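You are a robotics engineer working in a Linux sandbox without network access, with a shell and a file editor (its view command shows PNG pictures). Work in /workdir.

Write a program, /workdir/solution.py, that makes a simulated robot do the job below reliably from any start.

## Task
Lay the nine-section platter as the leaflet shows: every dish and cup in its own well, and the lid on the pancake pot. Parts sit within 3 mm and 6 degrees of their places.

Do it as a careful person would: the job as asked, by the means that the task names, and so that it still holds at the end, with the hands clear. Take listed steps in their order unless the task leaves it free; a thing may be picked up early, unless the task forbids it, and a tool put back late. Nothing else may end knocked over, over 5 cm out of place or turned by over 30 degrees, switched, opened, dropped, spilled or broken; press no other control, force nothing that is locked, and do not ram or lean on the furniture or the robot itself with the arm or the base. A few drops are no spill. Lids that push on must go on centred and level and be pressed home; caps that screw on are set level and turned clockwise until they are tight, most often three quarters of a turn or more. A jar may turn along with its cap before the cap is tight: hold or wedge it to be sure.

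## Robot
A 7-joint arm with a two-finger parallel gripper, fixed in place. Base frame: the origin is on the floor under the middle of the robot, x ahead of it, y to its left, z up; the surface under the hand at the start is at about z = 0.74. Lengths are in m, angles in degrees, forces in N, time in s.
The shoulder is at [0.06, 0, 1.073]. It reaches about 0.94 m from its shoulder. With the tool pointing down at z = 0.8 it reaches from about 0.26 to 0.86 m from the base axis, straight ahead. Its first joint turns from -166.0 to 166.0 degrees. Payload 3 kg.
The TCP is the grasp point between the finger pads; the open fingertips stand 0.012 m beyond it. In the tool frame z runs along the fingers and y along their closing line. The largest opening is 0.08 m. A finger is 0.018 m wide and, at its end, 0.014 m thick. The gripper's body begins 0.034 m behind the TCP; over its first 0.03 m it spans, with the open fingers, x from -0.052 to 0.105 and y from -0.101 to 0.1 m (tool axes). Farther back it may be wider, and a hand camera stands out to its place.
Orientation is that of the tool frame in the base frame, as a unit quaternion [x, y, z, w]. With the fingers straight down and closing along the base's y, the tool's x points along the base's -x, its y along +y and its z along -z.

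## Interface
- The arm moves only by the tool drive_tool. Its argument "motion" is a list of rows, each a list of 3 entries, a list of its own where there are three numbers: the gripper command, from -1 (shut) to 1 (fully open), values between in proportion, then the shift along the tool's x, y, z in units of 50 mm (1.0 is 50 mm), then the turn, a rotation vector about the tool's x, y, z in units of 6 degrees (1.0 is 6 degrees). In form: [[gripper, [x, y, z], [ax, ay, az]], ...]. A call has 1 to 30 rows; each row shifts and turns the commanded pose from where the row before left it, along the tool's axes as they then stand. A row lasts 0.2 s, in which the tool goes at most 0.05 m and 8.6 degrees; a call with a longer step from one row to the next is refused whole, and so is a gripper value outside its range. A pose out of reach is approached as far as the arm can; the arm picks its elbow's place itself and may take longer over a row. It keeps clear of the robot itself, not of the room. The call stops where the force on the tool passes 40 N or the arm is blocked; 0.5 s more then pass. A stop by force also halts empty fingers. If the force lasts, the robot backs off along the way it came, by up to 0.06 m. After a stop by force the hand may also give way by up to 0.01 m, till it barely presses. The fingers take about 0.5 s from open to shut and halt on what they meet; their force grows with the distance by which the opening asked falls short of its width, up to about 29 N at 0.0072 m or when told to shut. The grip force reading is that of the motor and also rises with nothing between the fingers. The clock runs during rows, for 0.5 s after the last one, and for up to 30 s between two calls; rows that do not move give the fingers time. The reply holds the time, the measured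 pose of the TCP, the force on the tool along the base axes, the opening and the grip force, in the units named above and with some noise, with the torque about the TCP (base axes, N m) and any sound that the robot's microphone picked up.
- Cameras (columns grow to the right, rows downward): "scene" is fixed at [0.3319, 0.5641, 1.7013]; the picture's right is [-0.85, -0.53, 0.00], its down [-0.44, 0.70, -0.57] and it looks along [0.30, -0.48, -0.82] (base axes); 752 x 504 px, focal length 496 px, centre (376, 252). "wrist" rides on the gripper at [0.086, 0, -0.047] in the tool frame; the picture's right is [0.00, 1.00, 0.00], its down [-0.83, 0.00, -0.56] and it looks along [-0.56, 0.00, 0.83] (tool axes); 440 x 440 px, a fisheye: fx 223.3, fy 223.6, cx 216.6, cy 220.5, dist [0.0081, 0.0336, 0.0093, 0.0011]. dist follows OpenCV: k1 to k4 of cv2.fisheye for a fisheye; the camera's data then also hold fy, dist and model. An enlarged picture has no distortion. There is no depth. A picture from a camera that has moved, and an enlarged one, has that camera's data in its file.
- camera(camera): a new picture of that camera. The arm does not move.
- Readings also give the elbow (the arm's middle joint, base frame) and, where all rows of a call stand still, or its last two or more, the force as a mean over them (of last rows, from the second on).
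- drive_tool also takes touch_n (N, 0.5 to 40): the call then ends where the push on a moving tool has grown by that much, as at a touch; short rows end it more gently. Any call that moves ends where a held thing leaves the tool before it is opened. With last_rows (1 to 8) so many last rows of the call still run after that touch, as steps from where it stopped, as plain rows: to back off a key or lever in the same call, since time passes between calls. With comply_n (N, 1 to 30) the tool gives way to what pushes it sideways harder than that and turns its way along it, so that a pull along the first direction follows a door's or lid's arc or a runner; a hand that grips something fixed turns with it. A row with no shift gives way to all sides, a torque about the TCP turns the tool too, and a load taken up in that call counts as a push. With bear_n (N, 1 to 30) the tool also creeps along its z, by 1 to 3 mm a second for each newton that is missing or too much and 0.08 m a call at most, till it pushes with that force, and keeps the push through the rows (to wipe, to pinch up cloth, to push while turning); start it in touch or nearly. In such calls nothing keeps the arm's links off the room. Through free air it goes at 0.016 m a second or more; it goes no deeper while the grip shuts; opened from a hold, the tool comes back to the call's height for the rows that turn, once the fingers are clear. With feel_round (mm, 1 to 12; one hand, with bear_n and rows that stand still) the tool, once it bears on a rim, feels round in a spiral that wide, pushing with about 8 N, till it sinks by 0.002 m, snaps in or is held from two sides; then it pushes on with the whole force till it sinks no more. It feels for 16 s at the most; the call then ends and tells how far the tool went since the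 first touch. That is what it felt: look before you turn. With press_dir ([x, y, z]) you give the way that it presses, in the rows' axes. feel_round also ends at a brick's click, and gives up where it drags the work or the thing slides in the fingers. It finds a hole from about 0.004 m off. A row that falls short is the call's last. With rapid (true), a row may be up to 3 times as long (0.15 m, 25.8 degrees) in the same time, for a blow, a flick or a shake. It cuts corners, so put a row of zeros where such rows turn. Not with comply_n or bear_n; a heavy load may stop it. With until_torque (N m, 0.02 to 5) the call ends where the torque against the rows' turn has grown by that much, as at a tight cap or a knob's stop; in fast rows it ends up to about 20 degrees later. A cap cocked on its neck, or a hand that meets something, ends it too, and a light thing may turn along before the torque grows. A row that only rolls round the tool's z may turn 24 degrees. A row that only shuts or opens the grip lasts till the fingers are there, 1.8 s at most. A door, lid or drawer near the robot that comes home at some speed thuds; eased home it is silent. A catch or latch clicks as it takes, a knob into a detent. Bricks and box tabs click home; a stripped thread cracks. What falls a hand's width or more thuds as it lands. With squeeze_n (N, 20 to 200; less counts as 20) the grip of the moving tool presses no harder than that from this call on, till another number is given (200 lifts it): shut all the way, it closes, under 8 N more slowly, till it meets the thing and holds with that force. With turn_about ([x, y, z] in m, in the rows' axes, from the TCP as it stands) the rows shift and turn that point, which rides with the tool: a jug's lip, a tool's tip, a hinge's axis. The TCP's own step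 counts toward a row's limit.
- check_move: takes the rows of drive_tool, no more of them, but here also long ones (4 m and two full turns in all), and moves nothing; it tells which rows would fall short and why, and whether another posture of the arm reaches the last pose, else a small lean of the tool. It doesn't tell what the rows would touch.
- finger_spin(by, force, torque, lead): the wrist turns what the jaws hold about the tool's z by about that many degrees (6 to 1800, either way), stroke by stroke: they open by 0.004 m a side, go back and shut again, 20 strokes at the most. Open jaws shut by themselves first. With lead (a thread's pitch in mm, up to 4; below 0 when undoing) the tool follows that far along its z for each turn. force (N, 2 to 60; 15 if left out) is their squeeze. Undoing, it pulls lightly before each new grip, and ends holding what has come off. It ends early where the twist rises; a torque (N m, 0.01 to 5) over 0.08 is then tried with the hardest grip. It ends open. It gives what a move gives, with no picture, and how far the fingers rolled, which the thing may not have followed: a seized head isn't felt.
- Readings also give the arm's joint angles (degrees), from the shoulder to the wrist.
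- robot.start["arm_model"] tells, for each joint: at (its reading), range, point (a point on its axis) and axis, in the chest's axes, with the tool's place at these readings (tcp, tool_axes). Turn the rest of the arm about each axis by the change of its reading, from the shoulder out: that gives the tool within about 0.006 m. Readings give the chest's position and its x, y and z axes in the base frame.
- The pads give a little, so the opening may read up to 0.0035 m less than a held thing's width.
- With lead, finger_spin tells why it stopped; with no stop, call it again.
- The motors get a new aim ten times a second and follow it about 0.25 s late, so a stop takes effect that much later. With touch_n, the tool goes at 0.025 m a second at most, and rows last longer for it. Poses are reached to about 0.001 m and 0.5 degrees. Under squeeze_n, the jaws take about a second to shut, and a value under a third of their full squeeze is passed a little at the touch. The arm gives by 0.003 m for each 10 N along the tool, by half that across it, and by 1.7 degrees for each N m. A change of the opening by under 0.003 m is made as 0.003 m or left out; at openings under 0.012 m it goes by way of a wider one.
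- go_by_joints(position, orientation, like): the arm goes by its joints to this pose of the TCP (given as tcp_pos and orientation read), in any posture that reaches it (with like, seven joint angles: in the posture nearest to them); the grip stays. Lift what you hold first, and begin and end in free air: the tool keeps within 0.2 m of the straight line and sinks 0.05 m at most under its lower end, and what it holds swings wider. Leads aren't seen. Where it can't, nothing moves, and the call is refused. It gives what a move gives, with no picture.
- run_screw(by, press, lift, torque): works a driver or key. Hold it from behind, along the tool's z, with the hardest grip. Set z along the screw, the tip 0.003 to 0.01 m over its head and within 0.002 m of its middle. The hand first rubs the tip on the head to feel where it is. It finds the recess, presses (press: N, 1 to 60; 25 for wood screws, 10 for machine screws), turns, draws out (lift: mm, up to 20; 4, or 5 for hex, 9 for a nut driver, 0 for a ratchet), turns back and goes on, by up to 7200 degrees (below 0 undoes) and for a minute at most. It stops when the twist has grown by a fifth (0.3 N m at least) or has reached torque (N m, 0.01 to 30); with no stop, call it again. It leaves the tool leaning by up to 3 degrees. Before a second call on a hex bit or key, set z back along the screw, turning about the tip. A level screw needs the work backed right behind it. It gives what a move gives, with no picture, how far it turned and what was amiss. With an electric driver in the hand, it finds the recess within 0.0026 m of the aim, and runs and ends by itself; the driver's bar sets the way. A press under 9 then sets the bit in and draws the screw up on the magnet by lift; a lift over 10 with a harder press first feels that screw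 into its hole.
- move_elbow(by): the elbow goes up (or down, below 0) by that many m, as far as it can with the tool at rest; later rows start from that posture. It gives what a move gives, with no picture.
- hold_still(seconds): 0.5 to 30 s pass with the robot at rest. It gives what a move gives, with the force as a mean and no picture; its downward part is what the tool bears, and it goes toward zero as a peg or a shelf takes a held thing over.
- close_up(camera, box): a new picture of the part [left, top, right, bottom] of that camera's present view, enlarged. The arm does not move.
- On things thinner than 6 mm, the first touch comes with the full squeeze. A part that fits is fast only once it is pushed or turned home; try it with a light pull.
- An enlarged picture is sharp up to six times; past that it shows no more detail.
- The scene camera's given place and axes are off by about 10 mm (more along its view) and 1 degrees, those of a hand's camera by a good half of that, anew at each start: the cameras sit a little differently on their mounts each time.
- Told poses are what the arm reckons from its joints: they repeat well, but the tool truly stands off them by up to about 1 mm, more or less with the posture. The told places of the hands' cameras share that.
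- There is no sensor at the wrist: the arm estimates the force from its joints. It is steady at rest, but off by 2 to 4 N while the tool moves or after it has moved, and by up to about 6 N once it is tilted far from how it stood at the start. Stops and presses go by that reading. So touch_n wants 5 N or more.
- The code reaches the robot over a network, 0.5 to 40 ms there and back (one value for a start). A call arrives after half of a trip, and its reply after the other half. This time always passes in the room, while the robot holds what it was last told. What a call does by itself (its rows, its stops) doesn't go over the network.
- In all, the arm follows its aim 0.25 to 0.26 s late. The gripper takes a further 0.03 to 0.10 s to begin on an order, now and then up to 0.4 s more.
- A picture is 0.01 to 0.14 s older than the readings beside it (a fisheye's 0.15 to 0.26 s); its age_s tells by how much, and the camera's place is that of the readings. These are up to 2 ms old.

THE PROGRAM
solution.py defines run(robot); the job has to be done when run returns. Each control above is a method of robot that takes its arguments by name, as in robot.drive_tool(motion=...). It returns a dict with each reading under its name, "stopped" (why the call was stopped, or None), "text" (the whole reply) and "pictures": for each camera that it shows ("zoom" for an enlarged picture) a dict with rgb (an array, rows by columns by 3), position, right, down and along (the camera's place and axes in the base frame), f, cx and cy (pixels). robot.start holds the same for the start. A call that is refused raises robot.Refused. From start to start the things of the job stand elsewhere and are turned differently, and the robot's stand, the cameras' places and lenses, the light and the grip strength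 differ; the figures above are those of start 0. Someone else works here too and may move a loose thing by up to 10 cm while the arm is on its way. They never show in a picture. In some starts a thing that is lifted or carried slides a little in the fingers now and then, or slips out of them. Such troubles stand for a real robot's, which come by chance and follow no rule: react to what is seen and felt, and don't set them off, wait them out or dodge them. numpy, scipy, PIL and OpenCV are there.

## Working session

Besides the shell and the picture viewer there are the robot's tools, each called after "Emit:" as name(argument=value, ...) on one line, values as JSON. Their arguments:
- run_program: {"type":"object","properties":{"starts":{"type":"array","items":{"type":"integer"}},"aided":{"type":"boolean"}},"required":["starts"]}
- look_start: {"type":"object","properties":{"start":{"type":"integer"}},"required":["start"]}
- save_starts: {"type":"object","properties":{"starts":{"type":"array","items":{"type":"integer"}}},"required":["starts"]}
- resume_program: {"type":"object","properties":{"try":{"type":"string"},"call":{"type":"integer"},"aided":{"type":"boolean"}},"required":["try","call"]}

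Start 0 reads:
t: 0.0
tcp_pos: [0.398, 0.0109, 1.0481]
orientation: [0.001, 1.0, 0.0, 0.001]
wrist_force: [0.0, 0.0, 0.0]
moment: [0.0, 0.0, 0.0]
width: 0.08
grasp_force: 0.0
joint angles: [3.4, -37.0, -1.5, 156.9, -1.0, 59.9, 2.8]
elbow: [-0.0639, -0.0101, 1.375]
chest position: [0.0001, 0.0001, 1.0732]
chest axes: [[1.0, 0.0, 0.0], [0.0, 1.0, 0.0], [0.0, 0.0, 1.0]]
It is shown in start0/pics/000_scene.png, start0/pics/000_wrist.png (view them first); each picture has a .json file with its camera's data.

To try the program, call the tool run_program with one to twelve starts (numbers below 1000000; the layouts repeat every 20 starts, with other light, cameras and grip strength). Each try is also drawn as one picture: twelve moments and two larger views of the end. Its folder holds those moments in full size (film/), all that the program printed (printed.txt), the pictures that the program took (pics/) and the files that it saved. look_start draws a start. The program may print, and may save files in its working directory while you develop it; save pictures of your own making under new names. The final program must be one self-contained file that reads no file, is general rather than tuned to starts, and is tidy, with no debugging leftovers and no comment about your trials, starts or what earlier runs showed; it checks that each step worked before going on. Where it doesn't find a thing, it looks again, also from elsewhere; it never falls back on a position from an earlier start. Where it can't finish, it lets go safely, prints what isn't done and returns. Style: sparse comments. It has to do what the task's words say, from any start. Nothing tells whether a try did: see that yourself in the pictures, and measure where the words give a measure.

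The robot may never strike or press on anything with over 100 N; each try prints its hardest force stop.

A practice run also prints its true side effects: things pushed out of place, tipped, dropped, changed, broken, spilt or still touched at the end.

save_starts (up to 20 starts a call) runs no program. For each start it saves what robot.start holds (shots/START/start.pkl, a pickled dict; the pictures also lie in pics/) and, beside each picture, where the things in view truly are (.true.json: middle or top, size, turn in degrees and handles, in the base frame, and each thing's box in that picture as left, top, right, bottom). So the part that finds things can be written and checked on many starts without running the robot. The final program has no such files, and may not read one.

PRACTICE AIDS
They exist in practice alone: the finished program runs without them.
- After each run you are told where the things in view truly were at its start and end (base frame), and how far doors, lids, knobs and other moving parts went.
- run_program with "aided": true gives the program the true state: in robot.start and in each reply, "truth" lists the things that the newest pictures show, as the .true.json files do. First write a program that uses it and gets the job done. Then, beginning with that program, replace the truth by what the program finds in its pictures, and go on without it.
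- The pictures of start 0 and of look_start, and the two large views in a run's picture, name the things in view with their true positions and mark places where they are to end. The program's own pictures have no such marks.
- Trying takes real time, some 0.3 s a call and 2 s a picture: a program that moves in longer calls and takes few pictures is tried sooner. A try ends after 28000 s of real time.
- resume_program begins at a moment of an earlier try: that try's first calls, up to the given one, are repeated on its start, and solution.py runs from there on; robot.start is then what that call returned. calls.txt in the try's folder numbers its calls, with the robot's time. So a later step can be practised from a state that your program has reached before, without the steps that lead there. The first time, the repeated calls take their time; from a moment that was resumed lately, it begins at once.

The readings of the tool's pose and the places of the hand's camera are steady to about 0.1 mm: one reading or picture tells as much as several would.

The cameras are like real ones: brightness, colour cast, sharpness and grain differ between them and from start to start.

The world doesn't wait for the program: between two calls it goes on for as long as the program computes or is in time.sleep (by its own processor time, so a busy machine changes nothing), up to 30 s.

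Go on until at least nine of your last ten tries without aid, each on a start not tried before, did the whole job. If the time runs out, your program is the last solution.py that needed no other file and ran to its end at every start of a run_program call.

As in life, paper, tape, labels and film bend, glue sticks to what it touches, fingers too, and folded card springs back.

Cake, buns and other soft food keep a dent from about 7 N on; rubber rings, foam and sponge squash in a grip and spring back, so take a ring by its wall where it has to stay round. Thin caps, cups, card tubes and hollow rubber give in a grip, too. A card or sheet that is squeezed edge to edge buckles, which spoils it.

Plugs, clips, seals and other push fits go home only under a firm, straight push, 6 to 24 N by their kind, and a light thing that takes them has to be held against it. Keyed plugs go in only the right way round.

```bash
cd /workdir; ls -laR . | head -50; cat start0/pics/*.json; nproc; python3 -c "import cv2, scipy, numpy; print(cv2.__version__, scipy.__version__, numpy.__version__)"; python3 --version
```

```text
.:
total 16
drwxr-xr-x  4 agent agent 4096 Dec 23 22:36 .
drwxr-xr-x 22 root  root  4096 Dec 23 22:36 ..
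drwxr-xr-x  2 agent agent 4096 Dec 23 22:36 pics
drwxr-xr-x  3 agent agent 4096 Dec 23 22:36 start0

./pics:
total 8
drwxr-xr-x 2 agent agent 4096 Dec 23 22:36 .
drwxr-xr-x 4 agent agent 4096 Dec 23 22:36 ..

./start0:
total 12
drwxr-xr-x 3 agent agent 4096 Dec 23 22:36 .
drwxr-xr-x 4 agent agent 4096 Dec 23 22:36 ..
drwxr-xr-x 2 agent agent 4096 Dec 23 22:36 pics

./start0/pics:
total 832
drwxr-xr-x 2 agent agent   4096 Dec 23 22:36 .
drwxr-xr-x 3 agent agent   4096 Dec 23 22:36 ..
-rw-r--r-- 1 agent agent    195 Jan  1  1970 000_scene.json
-rw-r--r-- 1 agent agent 537801 Jan  1  1970 000_scene.png
-rw-r--r-- 1 agent agent    268 Jan  1  1970 000_wrist.json
-rw-r--r-- 1 agent agent 293104 Jan  1  1970 000_wrist.png
{"position": [0.3319, 0.5641, 1.7013], "right": [-0.8491, -0.5282, 0.0], "down": [-0.4354, 0.7, -0.5661], "along": [0.299, -0.4807, -0.8243], "f": 495.6, "cx": 376.0, "cy": 252.0, "age_s": 0.122}{"position": [0.3121, 0.011, 1.0955], "right": [0.002, 1.0, 0.0002], "down": [0.8257, -0.0018, 0.5641], "along": [0.5641, -0.001, -0.8257], "f": 223.3, "cx": 216.6, "cy": 220.5, "fy": 223.6, "dist": [0.0081, 0.0336, 0.0093, 0.0011], "model": "fisheye", "age_s": 0.195}2
4.12.0 1.16.1 2.3.5
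Python 3.13.15
```

View /workdir/start0/pics/000_scene.png

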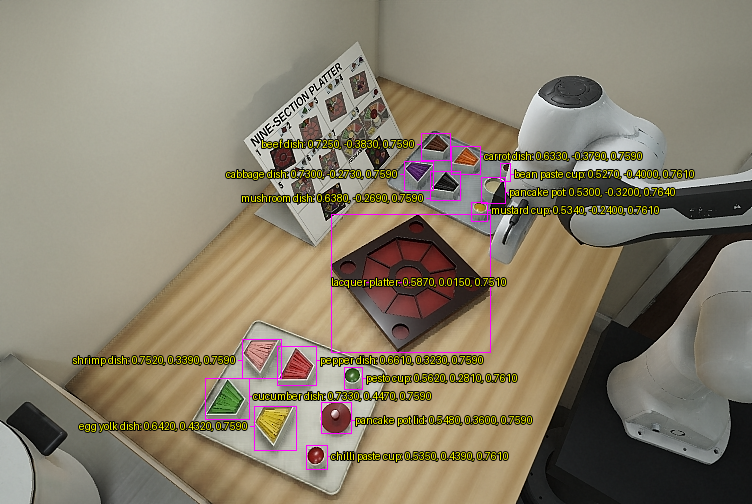

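View /workdir/start0/pics/000_wrist.png

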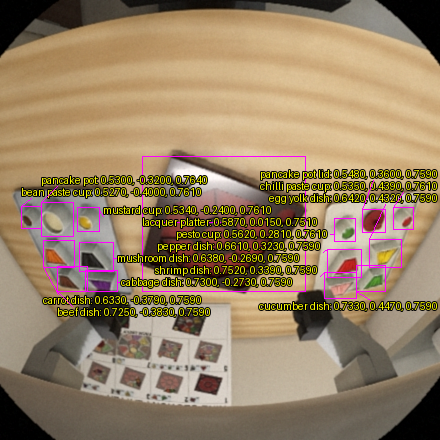

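Emit:
save_starts(starts=[0,1,2,3,4,5,6,7,8,9,10,11,12,13,14,15,16,17,18,19])

```text
shots/0: start.pkl, pics/000_scene.true.json, pics/000_wrist.true.json
shots/1: start.pkl, pics/000_scene.true.json, pics/000_wrist.true.json
shots/2: start.pkl, pics/000_scene.true.json, pics/000_wrist.true.json
shots/3: start.pkl, pics/000_scene.true.json, pics/000_wrist.true.json
shots/4: start.pkl, pics/000_scene.true.json, pics/000_wrist.true.json
shots/5: start.pkl, pics/000_scene.true.json, pics/000_wrist.true.json
shots/6: start.pkl, pics/000_scene.true.json, pics/000_wrist.true.json
shots/7: start.pkl, pics/000_scene.true.json, pics/000_wrist.true.json
shots/8: start.pkl, pics/000_scene.true.json, pics/000_wrist.true.json
shots/9: start.pkl, pics/000_scene.true.json, pics/000_wrist.true.json
shots/10: start.pkl, pics/000_scene.true.json, pics/000_wrist.true.json
shots/11: start.pkl, pics/000_scene.true.json, pics/000_wrist.true.json
shots/12: start.pkl, pics/000_scene.true.json, pics/000_wrist.true.json
shots/13: start.pkl, pics/000_scene.true.json, pics/000_wrist.true.json
shots/14: start.pkl, pics/000_scene.true.json, pics/000_wrist.true.json
shots/15: start.pkl, pics/000_scene.true.json, pics/000_wrist.true.json
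shots/16: start.pkl, pics/000_scene.true.json, pics/000_wrist.true.json
shots/17: start.pkl, pics/000_scene.true.json, pics/000_wrist.true.json
shots/18: start.pkl, pics/000_scene.true.json, pics/000_wrist.true.json
shots/19: start.pkl, pics/000_scene.true.json, pics/000_wrist.true.json
```

Emit:
look_start(start=1)

```text
t: 0.0
tcp_pos: [0.447, 0.2233, 1.0286]
orientation: [0.0, 1.0, 0.0, 0.0]
wrist_force: [0.0, 0.0, 0.0]
moment: [0.0, 0.0, 0.0]
width: 0.08
grasp_force: 0.0
joint angles: [29.9, -14.3, 0.1, 141.1, 0.0, 53.2, 30.0]
elbow: [0.062, 0.0008, 1.3999]
chest position: [-0.0001, -0.0, 1.0731]
chest axes: [[1.0, 0.0, 0.0], [0.0, 1.0, 0.0], [0.0, 0.0, 1.0]]
pictures: runs/002_start1/pics/000_scene.png, runs/002_start1/pics/000_wrist.png
```

```bash
cd /workdir; ls -R shots/0 runs | head -30; cat shots/0/pics/000_scene.true.json; echo; python3 -c "
import pickle
d=pickle.load(open('shots/0/start.pkl','rb'))
for k,v in d.items():
    if k=='pictures':
        for kk,vv in v.items(): print(kk,{a:(b if a!='rgb' else b.shape) for a,b in vv.items()})
    else: print(k,v)
"
```

```text
runs:
002_start1

runs/002_start1:
pics

runs/002_start1/pics:
000_scene.json
000_scene.png
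000_wrist.json
000_wrist.png

shots/0:
pics
start.pkl

shots/0/pics:
000_scene.json
000_scene.png
000_scene.true.json
000_wrist.json
000_wrist.png
000_wrist.true.json
{"time_s": 0.0, "things": [{"name": "lacquer platter", "centre": [0.587, 0.015, 0.751], "size": [0.256, 0.256, 0.023], "yaw": -22.0, "tilt": 0, "foot_top_z": [0.74, 0.763], "box": [331, 214, 490, 352]}, {"name": "carrot dish", "centre": [0.633, -0.379, 0.759], "size": [0.079, 0.055, 0.03], "yaw": -92.0, "tilt": 0, "foot_top_z": [0.744, 0.774], "box": [451, 146, 480, 174]}, {"name": "cucumber dish", "centre": [0.733, 0.447, 0.759], "size": [0.079, 0.055, 0.03], "yaw": -80.0, "tilt": 0, "foot_top_z": [0.744, 0.774], "box": [205, 378, 249, 419]}, {"name": "beef dish", "centre": [0.725, -0.383, 0.759], "size": [0.079, 0.055, 0.03], "yaw": -92.0, "tilt": 0, "foot_top_z": [0.744, 0.774], "box": [421, 133, 450, 160]}, {"name": "egg yolk dish", "centre": [0.642, 0.432, 0.759], "size": [0.079, 0.055, 0.03], "yaw": 100.0, "tilt": 0, "foot_top_z": [0.744, 0.774], "box": [254, 406, 296, 450]}, {"name": "cabbage dish", "centre": [0.73, -0.273, 0.759], "size": [0.079, 0.055, 0.03], "yaw": 88.0, "tilt": 0, "foot_top_z": [0.744, 0.774], "box": [404, 161, 433, 190]}, {"name": "shrimp dish", "centre": [0.752, 0.339, 0.759], "size": [0.079, 0.055, 0.03], "yaw": 100.0, "tilt": 0, "foot_top_z": [0.744, 0.774], "box": [242, 339, 281, 378]}, {"name": "mushroom dish", "centre": [0.638, -0.269, 0.759], "size": [0.079, 0.055, 0.03], "yaw": -92.0, "tilt": 0, "foot_top_z": [0.744, 0.774], "box": [430, 171, 460, 200]}, {"name": "pepper dish", "centre": [0.661, 0.323, 0.759], "size": [0.079, 0.055, 0.03], "yaw": -80.0, "tilt": 0, "foot_top_z": [0.744, 0.774], "box": [277, 346, 316, 385]}, {"name": "mustard cup", "centre": [0.534, -0.24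, 0.761], "size": [0.034, 0.034, 0.034], "yaw": -2.0, "tilt": 0, "foot_top_z": [0.744, 0.778], "box": [471, 202, 487, 221]}, {"name": "chilli paste cup", "centre": [0.535, 0.439, 0.761], "size": [0.034, 0.034, 0.034], "yaw": 10.0, "tilt": 0, "foot_top_z": [0.744, 0.778], "box": [306, 445, 327, 469]}, {"name": "pesto cup", "centre": [0.562, 0.281, 0.761], "size": [0.034, 0.034, 0.034], "yaw": 10.0, "tilt": 0, "foot_top_z": [0.744, 0.778], "box": [344, 367, 362, 389]}, {"name": "bean paste cup", "centre": [0.527, -0.4, 0.761], "size": [0.034, 0.034, 0.034], "yaw": -2.0, "tilt": 0, "foot_top_z": [0.744, 0.778], "box": [500, 163, 510, 181]}, {"name": "pancake pot", "centre": [0.53, -0.32, 0.764], "size": [0.058, 0.058, 0.04], "yaw": -2.0, "tilt": 0, "foot_top_z": [0.744, 0.784], "box": [481, 177, 505, 203]}, {"name": "pancake pot lid", "centre": [0.548, 0.36, 0.759], "size": [0.058, 0.058, 0.031], "yaw": 10.0, "tilt": 0, "foot_top_z": [0.744, 0.775], "box": [321, 402, 351, 433]}]}
stopped None
text t: 0.0
tcp_pos: [0.398, 0.0109, 1.0481]
orientation: [0.001, 1.0, 0.0, 0.001]
wrist_force: [0.0, 0.0, 0.0]
moment: [0.0, 0.0, 0.0]
width: 0.08
grasp_force: 0.0
joint angles: [3.4, -37.0, -1.5, 156.9, -1.0, 59.9, 2.8]
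elbow: [-0.0639, -0.0101, 1.375]
chest position: [0.0001, 0.0001, 1.0732]
chest axes: [[1.0, 0.0, 0.0], [0.0, 1.0, 0.0], [0.0, 0.0, 1.0]]
t 0.0
tcp_pos [0.398, 0.0109, 1.0481]
orientation [0.001, 1.0, 0.0, 0.001]
wrist_force [0.0, 0.0, 0.0]
moment [0.0, 0.0, 0.0]
width 0.08
grasp_force 0.0
joint angles [3.4, -37.0, -1.5, 156.9, -1.0, 59.9, 2.8]
elbow [-0.0639, -0.0101, 1.375]
chest position [0.0001, 0.0001, 1.0732]
chest axes [[1.0, 0.0, 0.0], [0.0, 1.0, 0.0], [0.0, 0.0, 1.0]]
scene {'position': array([0.3319, 0.5641, 1.7013]), 'right': array([-0.8491, -0.5282,  0.    ]), 'down': array([-0.4354,  0.7   , -0.5661]), 'along': array([ 0.299 , -0.4807, -0.8243]), 'f': 495.6, 'cx': 376.0, 'cy': 252.0, 'age_s': 0.122, 'rgb': (504, 752, 3)}
wrist {'position': array([0.3121, 0.011 , 1.0955]), 'right': array([2.e-03, 1.e+00, 2.e-04]), 'down': array([ 0.8257, -0.0018,  0.5641]), 'along': array([ 0.5641, -0.001 , -0.8257]), 'f': 223.3, 'cx': 216.6, 'cy': 220.5, 'fy': 223.6, 'dist': array([0.0081, 0.0336, 0.0093, 0.0011]), 'model': 'fisheye', 'age_s': 0.195, 'rgb': (440, 440, 3)}
arm_model {'at': [3.41, -36.98, -1.54, 156.93, -1.03, 59.91, 2.78], 'range': [[-164.0, 164.0], [-99.0, 99.0], [-164.0, 164.0], [6.0, 174.0], [-164.0, 164.0], [-33.0, 179.0], [-209.0, 119.0]], 'point': [[0.06, 0.0, 0.0], [0.06, 0.0, 0.0], [-0.1298, -0.0113, 0.2524], [-0.0639, -0.0096, 0.302], [0.3097, 0.0065, 0.1818], [0.3097, 0.0065, 0.1818], [0.3978, 0.0107, 0.075]], 'axis': [[0.0, 0.0, 1.0], [-0.0594, 0.9982, 0.0], [-0.6005, -0.0358, 0.7988], [-0.0379, 0.9992, 0.0162], [0.8655, 0.041, -0.4993], [-0.047, 0.9989, 0.0005], [0.0023, 0.0007, -1.0]], 'slides': [False, False, False, False, False, False, False], 'tcp': [0.3981, 0.0108, -0.025], 'tool_axes': [[-1.0, 0.0016, -0.0023], [0.0016, 1.0, 0.0007], [0.0023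, 0.0007, -1.0]]}
```

View /workdir/runs/002_start1/pics/000_scene.png

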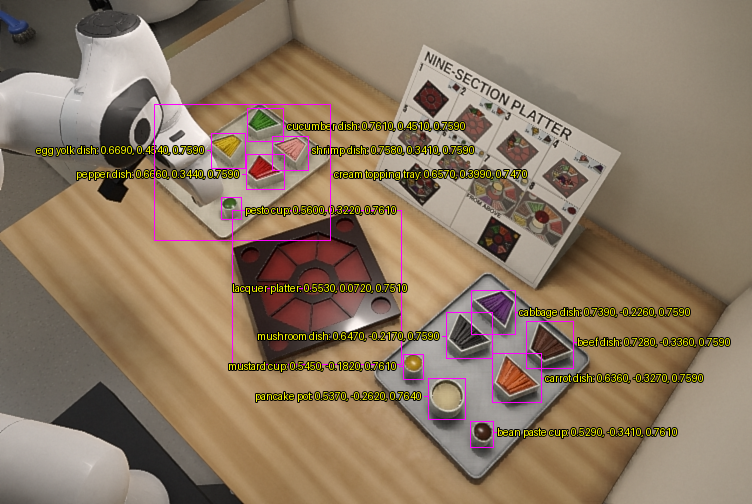

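```bash
cd /workdir; cat > tools_mont.py <<'E'
import pickle, cv2, numpy as np, json
for cam in ['scene','wrist']:
    ims=[]
    for s in range(20):
        d=pickle.load(open(f'shots/{s}/start.pkl','rb'))
        im=d['pictures'][cam]['rgb'][:,:,::-1].copy()
        cv2.putText(im,str(s),(10,40),0,1.3,(0,255,255),3)
        ims.append(im)
    if cam=='scene':
        for k in range(4):
            sub=ims[k*6:k*6+6]
            while len(sub)<6: sub.append(np.zeros_like(ims[0]))
            cv2.imwrite(f'pics/m_{cam}{k}.png',np.vstack([np.hstack(sub[i*2:i*2+2]) for i in range(3)]))
    else:
        cv2.imwrite(f'pics/m_{cam}.png',np.vstack([np.hstack(ims[i*5:i*5+5]) for i in range(4)]))
for s in range(20):
    d=pickle.load(open(f'shots/{s}/start.pkl','rb'))
    th={}
    for c in ['scene','wrist']:
        for t in json.load(open(f'shots/{s}/pics/000_{c}.true.json'))['things']: th[t['name']]=t
    print(s,d['tcp_pos'],d['pictures']['scene']['position'],d['pictures']['scene']['f'], d['chest position'])
    print('   ','; '.join(f"{n}:{t['centre']} {t['yaw']}" for n,t in th.items() if n not in('xx',) and (s<4 or 'dish' not in n and 'cup' not in n and 'pot' not in n)))
E
python3 tools_mont.py
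```

```text
0 [0.398, 0.0109, 1.0481] [0.3319 0.5641 1.7013] 495.6 [0.0001, 0.0001, 1.0732]
    lacquer platter:[0.587, 0.015, 0.751] -22.0; carrot dish:[0.633, -0.379, 0.759] -92.0; cucumber dish:[0.733, 0.447, 0.759] -80.0; beef dish:[0.725, -0.383, 0.759] -92.0; egg yolk dish:[0.642, 0.432, 0.759] 100.0; cabbage dish:[0.73, -0.273, 0.759] 88.0; shrimp dish:[0.752, 0.339, 0.759] 100.0; mushroom dish:[0.638, -0.269, 0.759] -92.0; pepper dish:[0.661, 0.323, 0.759] -80.0; mustard cup:[0.534, -0.24, 0.761] -2.0; chilli paste cup:[0.535, 0.439, 0.761] 10.0; pesto cup:[0.562, 0.281, 0.761] 10.0; bean paste cup:[0.527, -0.4, 0.761] -2.0; pancake pot:[0.53, -0.32, 0.764] -2.0; pancake pot lid:[0.548, 0.36, 0.759] 10.0
1 [0.447, 0.2233, 1.0286] [ 0.2311 -0.3744  1.7009] 574.2 [-0.0001, -0.0, 1.0731]
    lacquer platter:[0.553, 0.072, 0.751] 63.0; carrot dish:[0.636, -0.327, 0.759] -96.0; cucumber dish:[0.761, 0.451, 0.759] -92.0; beef dish:[0.728, -0.336, 0.759] -96.0; egg yolk dish:[0.669, 0.454, 0.759] 88.0; cabbage dish:[0.739, -0.226, 0.759] 84.0; shrimp dish:[0.758, 0.341, 0.759] 88.0; mushroom dish:[0.647, -0.217, 0.759] -96.0; pepper dish:[0.666, 0.344, 0.759] -92.0; mustard cup:[0.545, -0.182, 0.761] -6.0; chilli paste cup:[0.565, 0.482, 0.761] -2.0; pesto cup:[0.56, 0.322, 0.761] -2.0; bean paste cup:[0.529, -0.341, 0.761] -6.0; pancake pot:[0.537, -0.262, 0.764] -6.0; pancake pot lid:[0.562, 0.402, 0.759] -2.0; cream topping tray:[0.657, 0.399, 0.747] -92.0
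2 [0.4506, -0.1786, 1.0236] [0.3361 0.6898 1.6352] 494.1 [0.0001, 0.0001, 1.0731]
    lacquer platter:[0.544, 0.063, 0.751] -158.0; carrot dish:[0.653, -0.331, 0.759] -90.0; cucumber dish:[0.767, 0.477, 0.759] -88.0; beef dish:[0.745, -0.331, 0.759] -90.0; egg yolk dish:[0.675, 0.475, 0.759] 92.0; cabbage dish:[0.745, -0.221, 0.759] 90.0; shrimp dish:[0.77, 0.367, 0.759] 92.0; mushroom dish:[0.653, -0.221, 0.759] -90.0; pepper dish:[0.678, 0.365, 0.759] -88.0; mustard cup:[0.548, -0.196, 0.761] 0.0; chilli paste cup:[0.569, 0.497, 0.761] 2.0; pesto cup:[0.574, 0.337, 0.761] 2.0; bean paste cup:[0.548, -0.356, 0.761] 0.0; pancake pot:[0.548, -0.276, 0.764] 0.0; pancake pot lid:[0.571, 0.417, 0.759] 2.0; grey topping tray:[0.643, -0.276, 0.747] -90.0
3 [0.3979, -0.2778, 1.0091] [0.2483 0.8381 1.5268] 512.6 [0.0, 0.0001, 1.0729]
    lacquer platter:[0.592, 0.164, 0.751] -58.0; carrot dish:[0.653, -0.231, 0.759] -90.0; cucumber dish:[0.738, 0.576, 0.759] -88.0; beef dish:[0.745, -0.231, 0.759] -90.0; egg yolk dish:[0.646, 0.573, 0.759] 92.0; cabbage dish:[0.745, -0.121, 0.759] 90.0; shrimp dish:[0.741, 0.466, 0.759] 92.0; mushroom dish:[0.653, -0.121, 0.759] -90.0; pepper dish:[0.649, 0.463, 0.759] -88.0; mustard cup:[0.548, -0.096, 0.761] 0.0; chilli paste cup:[0.54, 0.595, 0.761] 2.0; pesto cup:[0.545, 0.435, 0.761] 2.0; bean paste cup:[0.548, -0.256, 0.761] 0.0; pancake pot:[0.548, -0.176, 0.764] 0.0; pancake pot lid:[0.542, 0.515, 0.759] 2.0; grey topping tray:[0.643, -0.176, 0.747] -90.0
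4 [0.378, -0.2488, 1.0707] [0.1473 0.5995 1.4096] 596.2 [-0.0001, -0.0001, 1.073]
    lacquer platter:[0.617, -0.144, 0.751] -28.0
5 [0.4902, -0.122, 1.0092] [0.2404 0.5738 1.5277] 522.3 [0.0001, -0.0, 1.0728]
    lacquer platter:[0.595, -0.041, 0.751] -105.0; grey topping tray:[0.693, -0.376, 0.747] -90.0
6 [0.4105, 0.1519, 1.0613] [0.3706 0.6008 1.703 ] 482.5 [-0.0001, 0.0001, 1.0729]
    lacquer platter:[0.577, 0.049, 0.751] -174.0
7 [0.4628, 0.0031, 1.0408] [0.4086 0.5395 1.6794] 471.4 [0.0, 0.0001, 1.073]
    lacquer platter:[0.625, 0.018, 0.751] 42.0
8 [0.3759, -0.0863, 1.0415] [0.3317 0.6961 1.5382] 531.2 [-0.0002, 0.0002, 1.0729]
    lacquer platter:[0.588, 0.007, 0.751] 99.0
9 [0.3959, 0.1097, 1.0629] [0.1759 0.8385 1.3853] 557.7 [-0.0001, -0.0, 1.073]
    lacquer platter:[0.613, 0.095, 0.751] -22.0
10 [0.4767, 0.0894, 0.9868] [0.3173 0.2749 1.8447] 638.9 [0.0001, 0.0, 1.073]
    lacquer platter:[0.567, 0.088, 0.751] 110.0; grey topping tray:[0.637, -0.227, 0.747] -87.0
11 [0.4006, -0.2428, 1.0613] [-0.1808  0.8661  1.5379] 692.4 [0.0001, 0.0, 1.0731]
    lacquer platter:[0.65, 0.042, 0.751] 179.0; grey topping tray:[0.693, -0.276, 0.747] -90.0
12 [0.3688, -0.3969, 1.0414] [0.0654 0.931  1.7489] 692.4 [-0.0001, 0.0001, 1.073]
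    lacquer platter:[0.608, 0.075, 0.751] -70.0; grey topping tray:[0.636, -0.275, 0.747] -88.0
13 [0.4825, 0.0513, 0.9939] [0.2986 0.9211 1.389 ] 566.4 [0.0, -0.0002, 1.0732]
    lacquer platter:[0.593, 0.129, 0.751] 148.0; grey topping tray:[0.643, -0.226, 0.747] -90.0
14 [0.5158, 0.027, 1.0683] [0.2337 0.8185 1.3856] 563.5 [-0.0001, 0.0001, 1.0732]
    lacquer platter:[0.552, 0.043, 0.751] 23.0
15 [0.5401, 0.0531, 1.0444] [0.0274 0.9137 1.5853] 692.4 [0.0001, 0.0, 1.0729]
    lacquer platter:[0.609, -0.025, 0.751] 31.0; cream topping tray:[0.689, 0.308, 0.747] -90.0
16 [0.485, -0.2124, 1.0367] [0.3298 0.5945 1.6776] 486.0 [-0.0001, -0.0001, 1.073]
    lacquer platter:[0.646, 0.094, 0.751] 13.0; grey topping tray:[0.643, -0.276, 0.747] -90.0
17 [0.4666, -0.1339, 1.0776] [0.2452 0.76   1.419 ] 556.9 [0.0001, -0.0, 1.0731]
    lacquer platter:[0.638, -0.017, 0.751] -85.0; grey topping tray:[0.643, -0.326, 0.747] -90.0
18 [0.3167, -0.3976, 1.034] [0.0494 0.6423 1.4113] 589.3 [0.0001, -0.0001, 1.073]
    lacquer platter:[0.644, -0.018, 0.751] -79.0; grey topping tray:[0.643, -0.326, 0.747] -90.0
19 [0.3803, 0.3011, 0.9893] [0.33  0.666 1.696] 475.1 [-0.0, -0.0001, 1.0731]
    lacquer platter:[0.628, 0.186, 0.751] -91.0; cream topping tray:[0.647, 0.504, 0.747] -92.0
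```

View /workdir/pics/m_scene0.png

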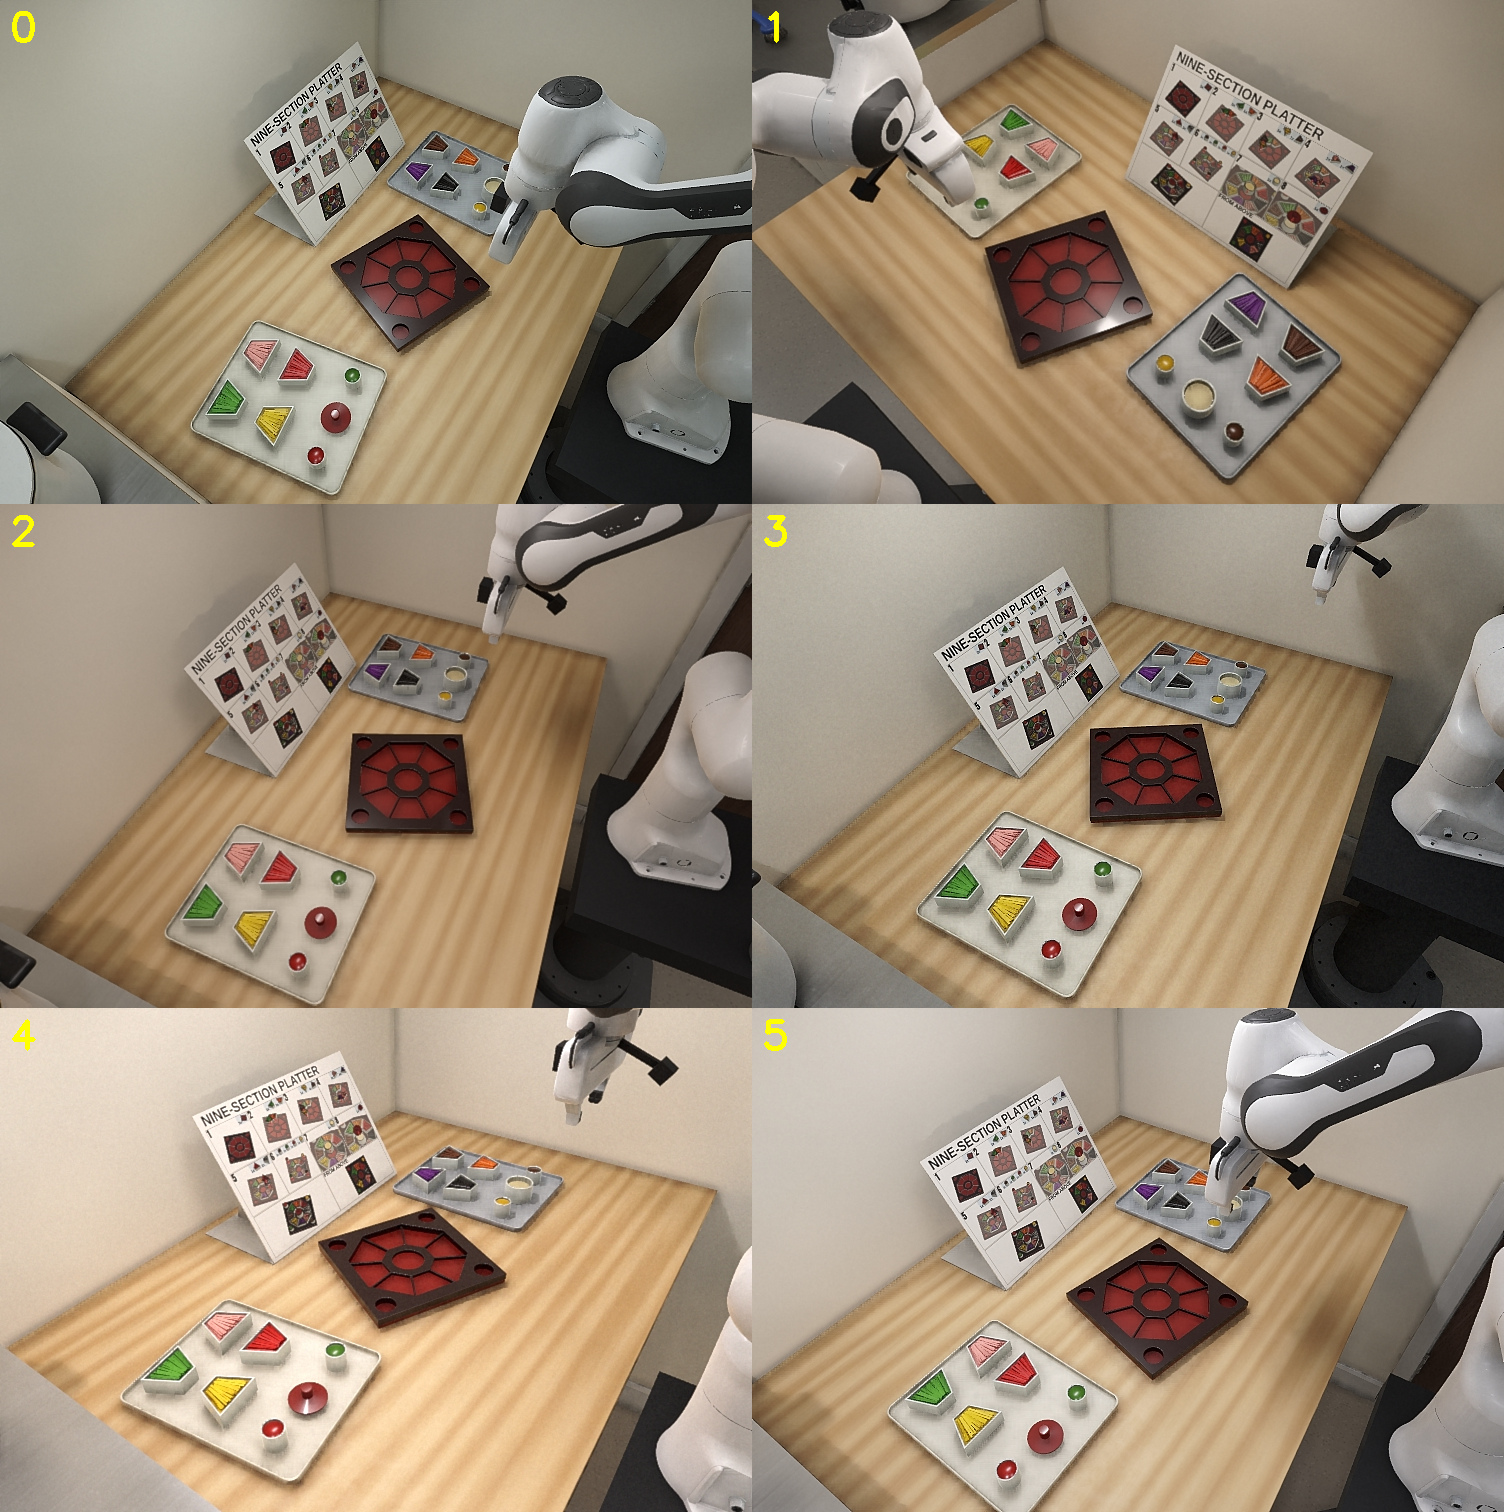

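View /workdir/pics/m_scene1.png

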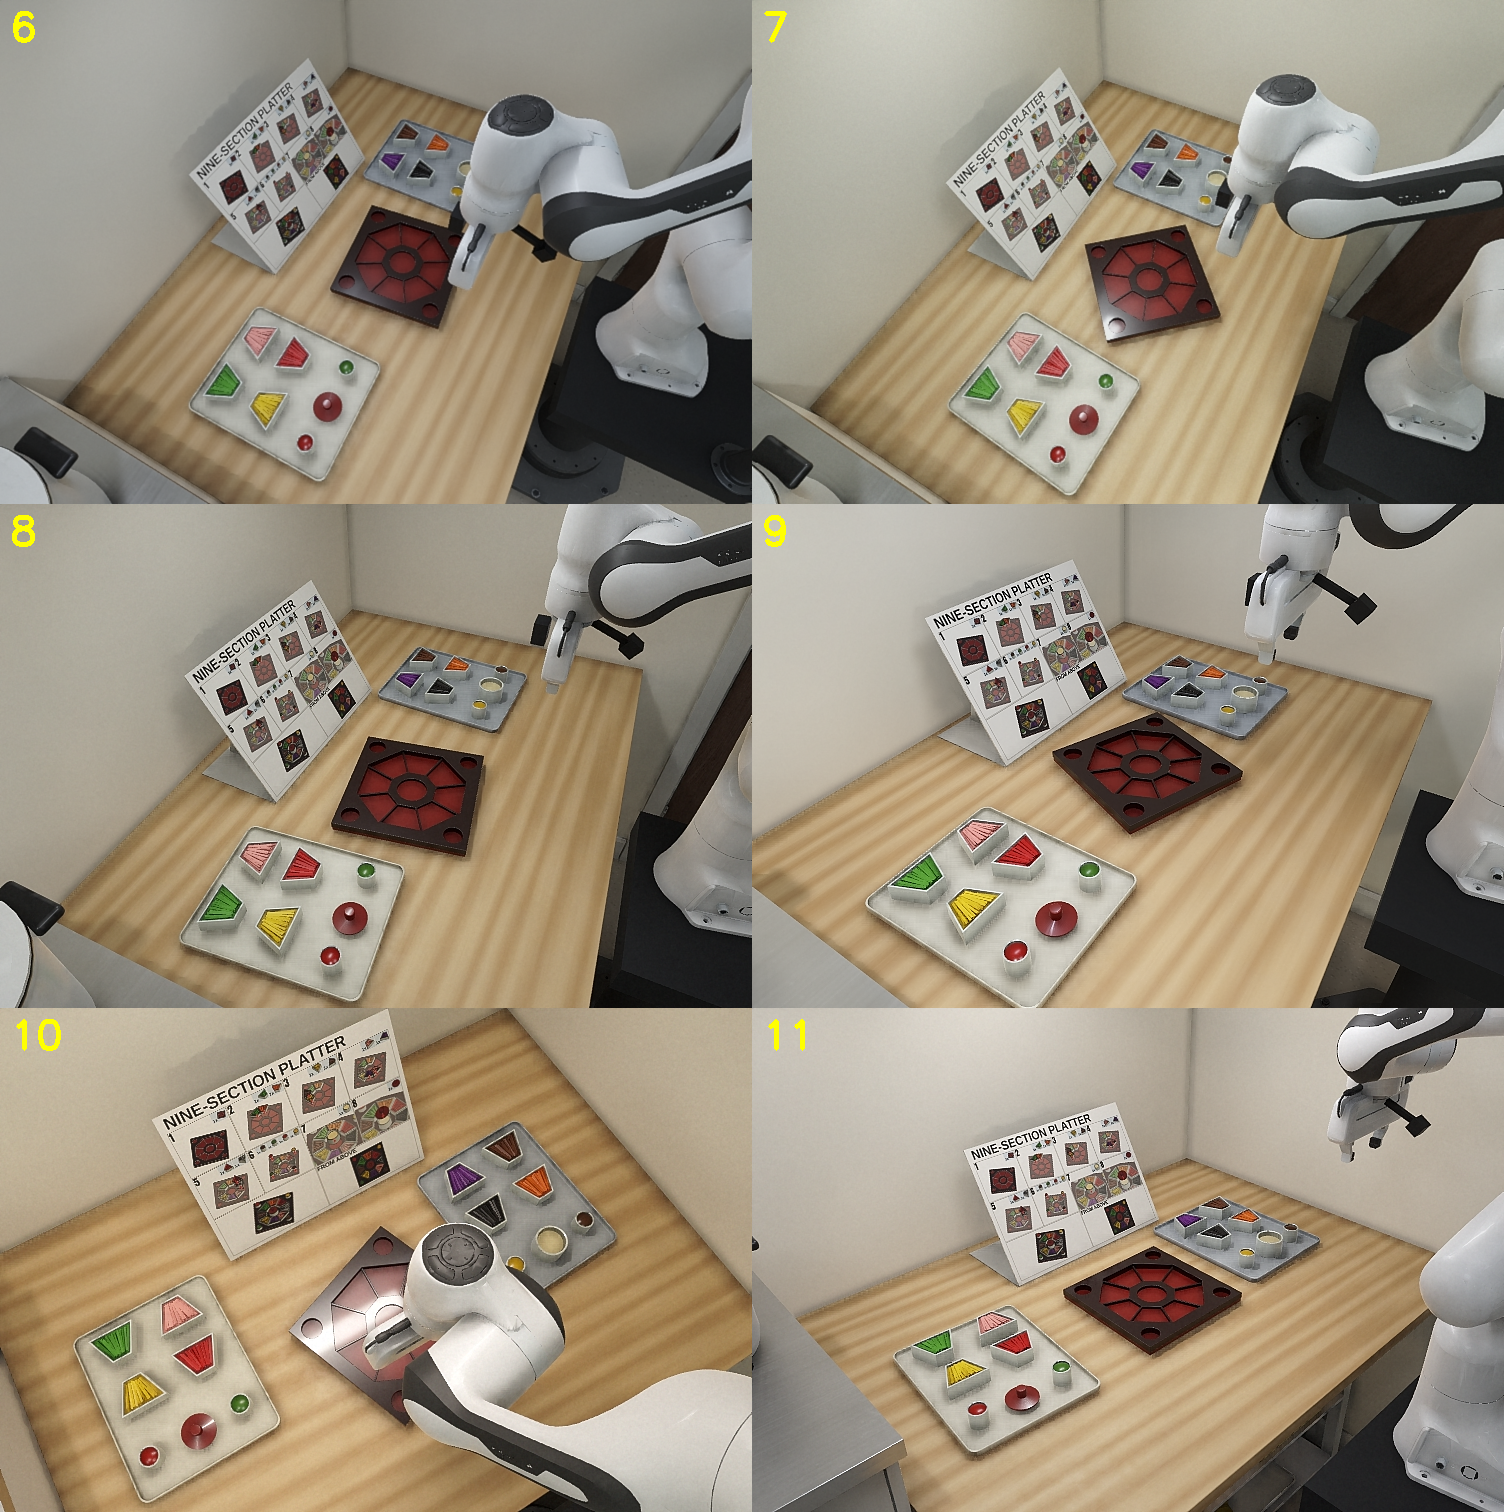

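View /workdir/pics/m_scene2.png

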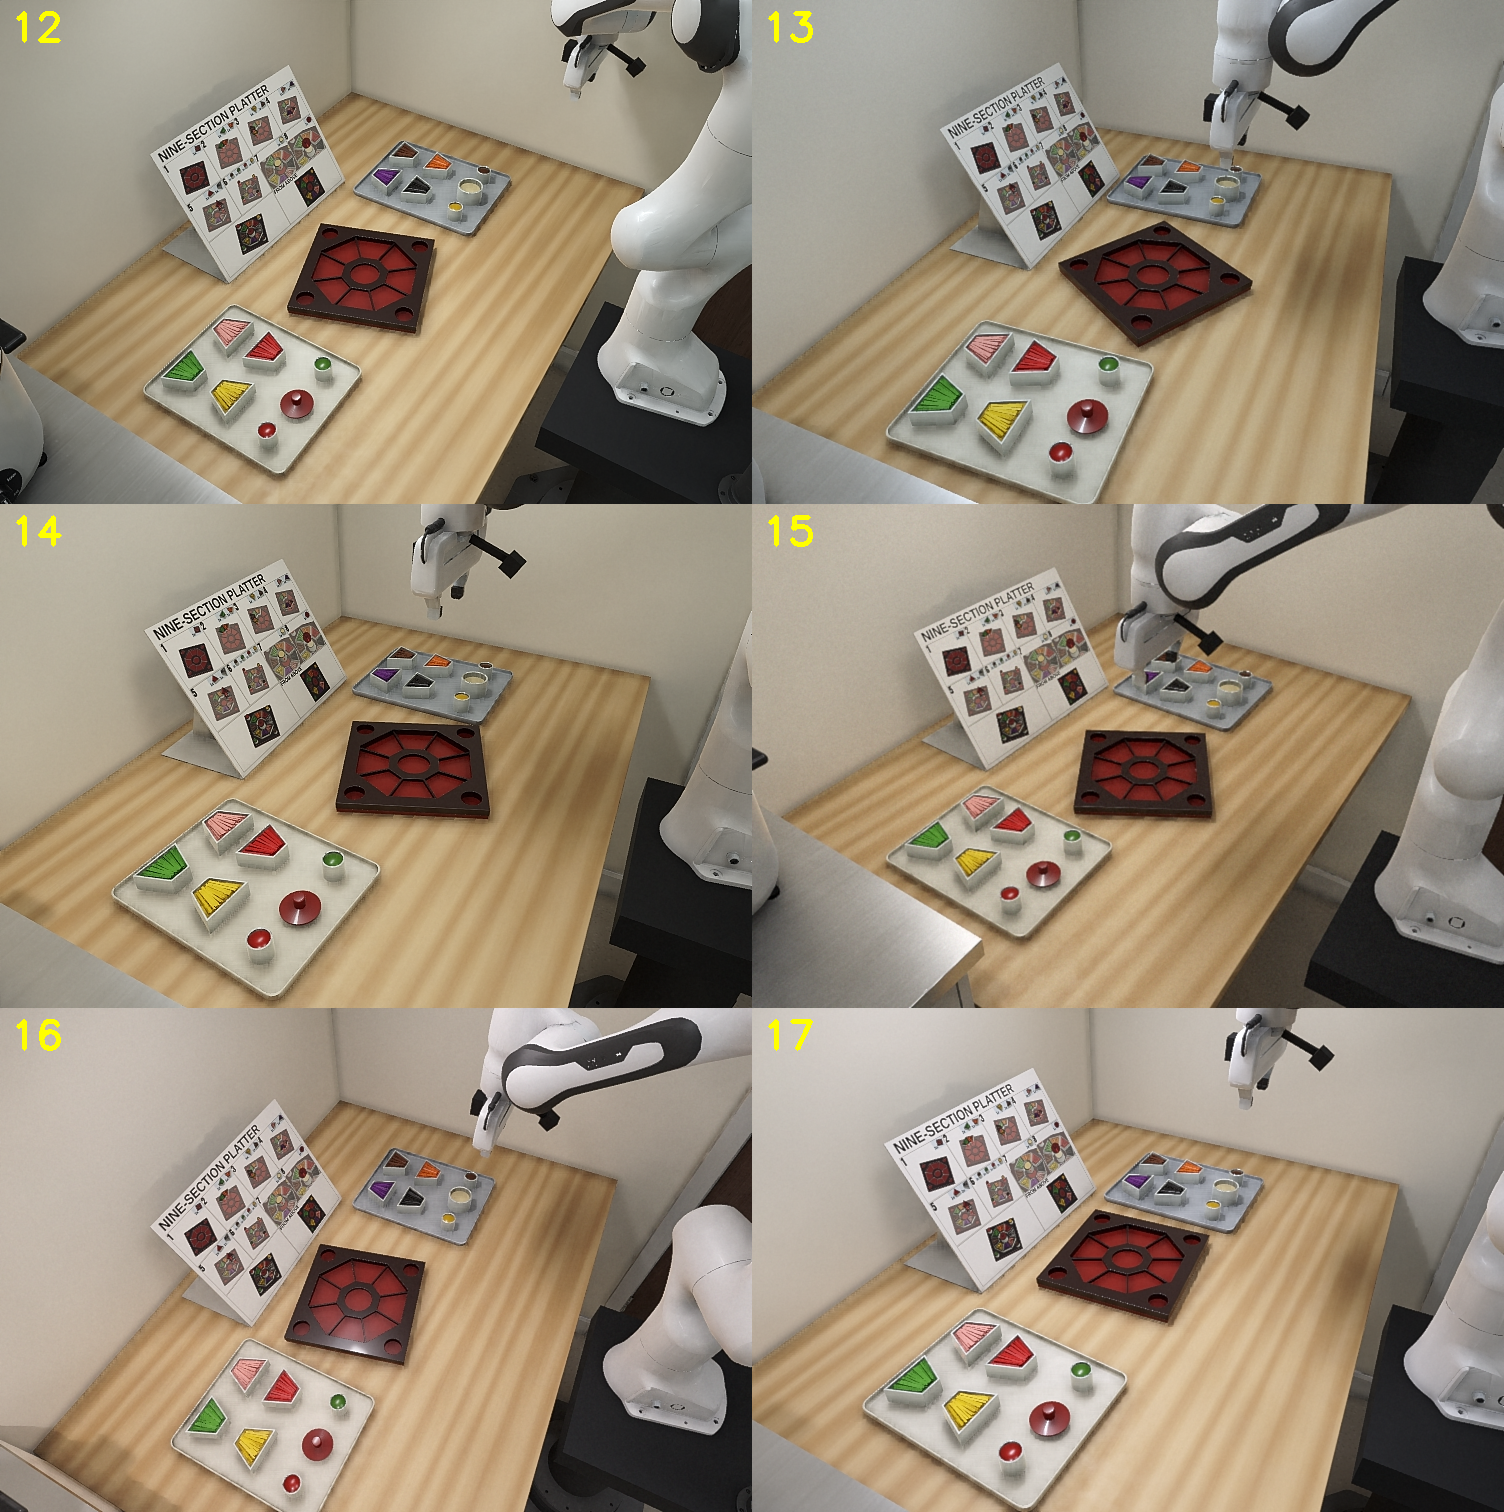

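```bash
cd /workdir; mkdir -p dev; cat > solution.py <<'E'
import numpy as np, pickle, cv2
from scipy.spatial.transform import Rotation as Rot

def run(robot):
    S=robot.start
    print(S.get('truth'))
    def sv(n,r):
        for k,p in r['pictures'].items():
            cv2.imwrite(f'{n}_{k}.png',p['rgb'][:,:,::-1])
        pickle.dump(r,open(n+'.pkl','wb'))
    r=robot.close_up(camera='scene',box=[370,35,630,295]); sv('leaf',r)
    print(r['text']); print({k:(v if k!='rgb' else v.shape) for k,v in r['pictures']['zoom'].items()})
    for i,b in enumerate([[400,60,500,140],[470,90,570,170],[530,120,630,200],[380,110,480,210],[450,150,570,230],[450,190,550,280]]):
        sv(f'leaf{i}',robot.close_up(camera='scene',box=b))
    r=robot.close_up(camera='scene',box=[220,200,420,380]); sv('plat',r)
    r=robot.close_up(camera='scene',box=[370,270,600,490]); sv('tray',r)
    r=robot.drive_tool(motion=[[1,[0,-1,0],[0,0,0]]]*3); print(r['text']); print(r.keys(), r['pictures'].keys()); sv('w',r)
    r=robot.close_up(camera='wrist',box=[100,100,340,340]); sv('wz',r)
    print(r['text']); print({k:(v if k!='rgb' else v.shape) for k,v in r['pictures']['zoom'].items()})
    r=robot.check_move(motion=[[1,[-9,0,0],[0,0,0]]]); print(r)
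E
```

```text
(no output)
```

Emit:
run_program(starts=[1], aided=true)

```text
start 1: the program ran to its end; ended at 1 s after 12 calls; force stops 0; side effects: none; picture: runs/003_start1/film.png
truly, at the start (base frame, m): lacquer platter middle [0.553, 0.072, 0.751], turned 63.0 degrees; carrot dish middle [0.636, -0.327, 0.759], turned -96.0 degrees; cucumber dish middle [0.761, 0.451, 0.759], turned -92.0 degrees; beef dish middle [0.728, -0.336, 0.759], turned -96.0 degrees; egg yolk dish middle [0.669, 0.454, 0.759], turned 88.0 degrees; cabbage dish middle [0.739, -0.226, 0.759], turned 84.0 degrees; shrimp dish middle [0.758, 0.341, 0.759], turned 88.0 degrees; mushroom dish middle [0.647, -0.217, 0.759], turned -96.0 degrees; pepper dish middle [0.666, 0.344, 0.759], turned -92.0 degrees; mustard cup middle [0.545, -0.182, 0.761], turned -6.0 degrees; chilli paste cup middle [0.565, 0.482, 0.761], turned -2.0 degrees; pesto cup middle [0.56, 0.322, 0.761], turned -2.0 degrees; bean paste cup middle [0.529, -0.341, 0.761], turned -6.0 degrees; pancake pot middle [0.537, -0.262, 0.764], turned -6.0 degrees; pancake pot lid middle [0.562, 0.402, 0.759], turned -2.0 degrees; cream topping tray middle [0.657, 0.399, 0.747], turned -92.0 degrees
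truly, at the end (base frame, m): lacquer platter middle [0.553, 0.072, 0.751], turned 63.0 degrees; carrot dish middle [0.636, -0.327, 0.759], turned -96.0 degrees; cucumber dish middle [0.761, 0.451, 0.759], turned -92.0 degrees; beef dish middle [0.728, -0.336, 0.759], turned -96.0 degrees; egg yolk dish middle [0.669, 0.454, 0.759], turned 88.0 degrees; cabbage dish middle [0.739, -0.226, 0.759], turned 84.0 degrees; shrimp dish middle [0.758, 0.341, 0.759], turned 88.0 degrees; mushroom dish middle [0.647, -0.217, 0.759], turned -96.0 degrees; pepper dish middle [0.666, 0.344, 0.759], turned -92.0 degrees; mustard cup middle [0.545, -0.182, 0.761], turned -6.0 degrees; chilli paste cup middle [0.565, 0.482, 0.761], turned -2.0 degrees; pesto cup middle [0.56, 0.322, 0.761], turned -2.0 degrees; bean paste cup middle [0.529, -0.341, 0.761], turned -6.0 degrees; pancake pot middle [0.537, -0.262, 0.764], turned -6.0 degrees; pancake pot lid middle [0.562, 0.402, 0.759], turned -2.0 degrees
ere; it does with the tool turned by [0.0, -30.0, 0.0] degrees about the base axes)', 'would fall short': 'row 1 (row 1: the arm is stretched; short by 0.051 m and 0.0 degrees; no clear posture reaches the last pose from here; it does with the tool turned by [0.0, -30.0, 0.0] degrees about the base axes)', 'truth': [{'name': 'lacquer platter', 'centre': [0.553, 0.072, 0.751], 'size': [0.256, 0.256, 0.023], 'yaw': 63.0, 'tilt': 0, 'foot_top_z': [0.74, 0.763]}, {'name': 'carrot dish', 'centre': [0.636, -0.327, 0.759], 'size': [0.079, 0.055, 0.03], 'yaw': -96.0, 'tilt': 0, 'foot_top_z': [0.744, 0.774]}, {'name': 'cucumber dish', 'centre': [0.761, 0.451, 0.759], 'size': [0.079, 0.055, 0.03], 'yaw': -92.0, 'tilt': 0, 'foot_top_z': [0.744, 0.774]}, {'name': 'beef dish', 'centre': [0.728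, -0.336, 0.759], 'size': [0.079, 0.055, 0.03], 'yaw': -96.0, 'tilt': 0, 'foot_top_z': [0.744, 0.774]}, {'name': 'egg yolk dish', 'centre': [0.669, 0.454, 0.759], 'size': [0.079, 0.055, 0.03], 'yaw': 88.0, 'tilt': 0, 'foot_top_z': [0.744, 0.774]}, {'name': 'cabbage dish', 'centre': [0.739, -0.226, 0.759], 'size': [0.079, 0.055, 0.03], 'yaw': 84.0, 'tilt': 0, 'foot_top_z': [0.744, 0.774]}, {'name': 'shrimp dish', 'centre': [0.758, 0.341, 0.759], 'size': [0.079, 0.055, 0.03], 'yaw': 88.0, 'tilt': 0, 'foot_top_z': [0.744, 0.774]}, {'name': 'mushroom dish', 'centre': [0.647, -0.217, 0.759], 'size': [0.079, 0.055, 0.03], 'yaw': -96.0, 'tilt': 0, 'foot_top_z': [0.744, 0.774]}, {'name': 'pepper dish', 'centre': [0.666, 0.344, 0.759], 'size': [0.079, 0.055, 0.03], 'yaw': -92.0, 'tilt': 0, 'foot_top_z': [0.744, 0.774]}, {'name': 'mustard cup', 'centre': [0.545, -0.182, 0.761], 'size': [0.034, 0.034, 0.034], 'yaw': -6.0, 'tilt': 0, 'foot_top_z': [0.744, 0.778]}, {'name': 'chilli paste cup', 'centre': [0.565, 0.482, 0.761], 'size': [0.034, 0.034, 0.034], 'yaw': -2.0, 'tilt': 0, 'foot_top_z': [0.744, 0.778]}, {'name': 'pesto cup', 'centre': [0.56, 0.322, 0.761], 'size': [0.034, 0.034, 0.034], 'yaw': -2.0, 'tilt': 0, 'foot_top_z': [0.744, 0.778]}, {'name': 'bean paste cup', 'centre': [0.529, -0.341, 0.761], 'size': [0.034, 0.034, 0.034], 'yaw': -6.0, 'tilt': 0, 'foot_top_z': [0.744, 0.778]}, {'name': 'pancake pot', 'centre': [0.537, -0.262, 0.764], 'size': [0.058, 0.058, 0.04], 'yaw': -6.0, 'tilt': 0, 'foot_top_z': [0.744, 0.784]}, {'name': 'pancake pot lid', 'centre': [0.562, 0.402, 0.759], 'size': [0.058, 0.058, 0.031], 'yaw': -2.0, 'tilt': 0, 'foot_top_z': [0.744, 0.775]}], 'pictures': {}}
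```

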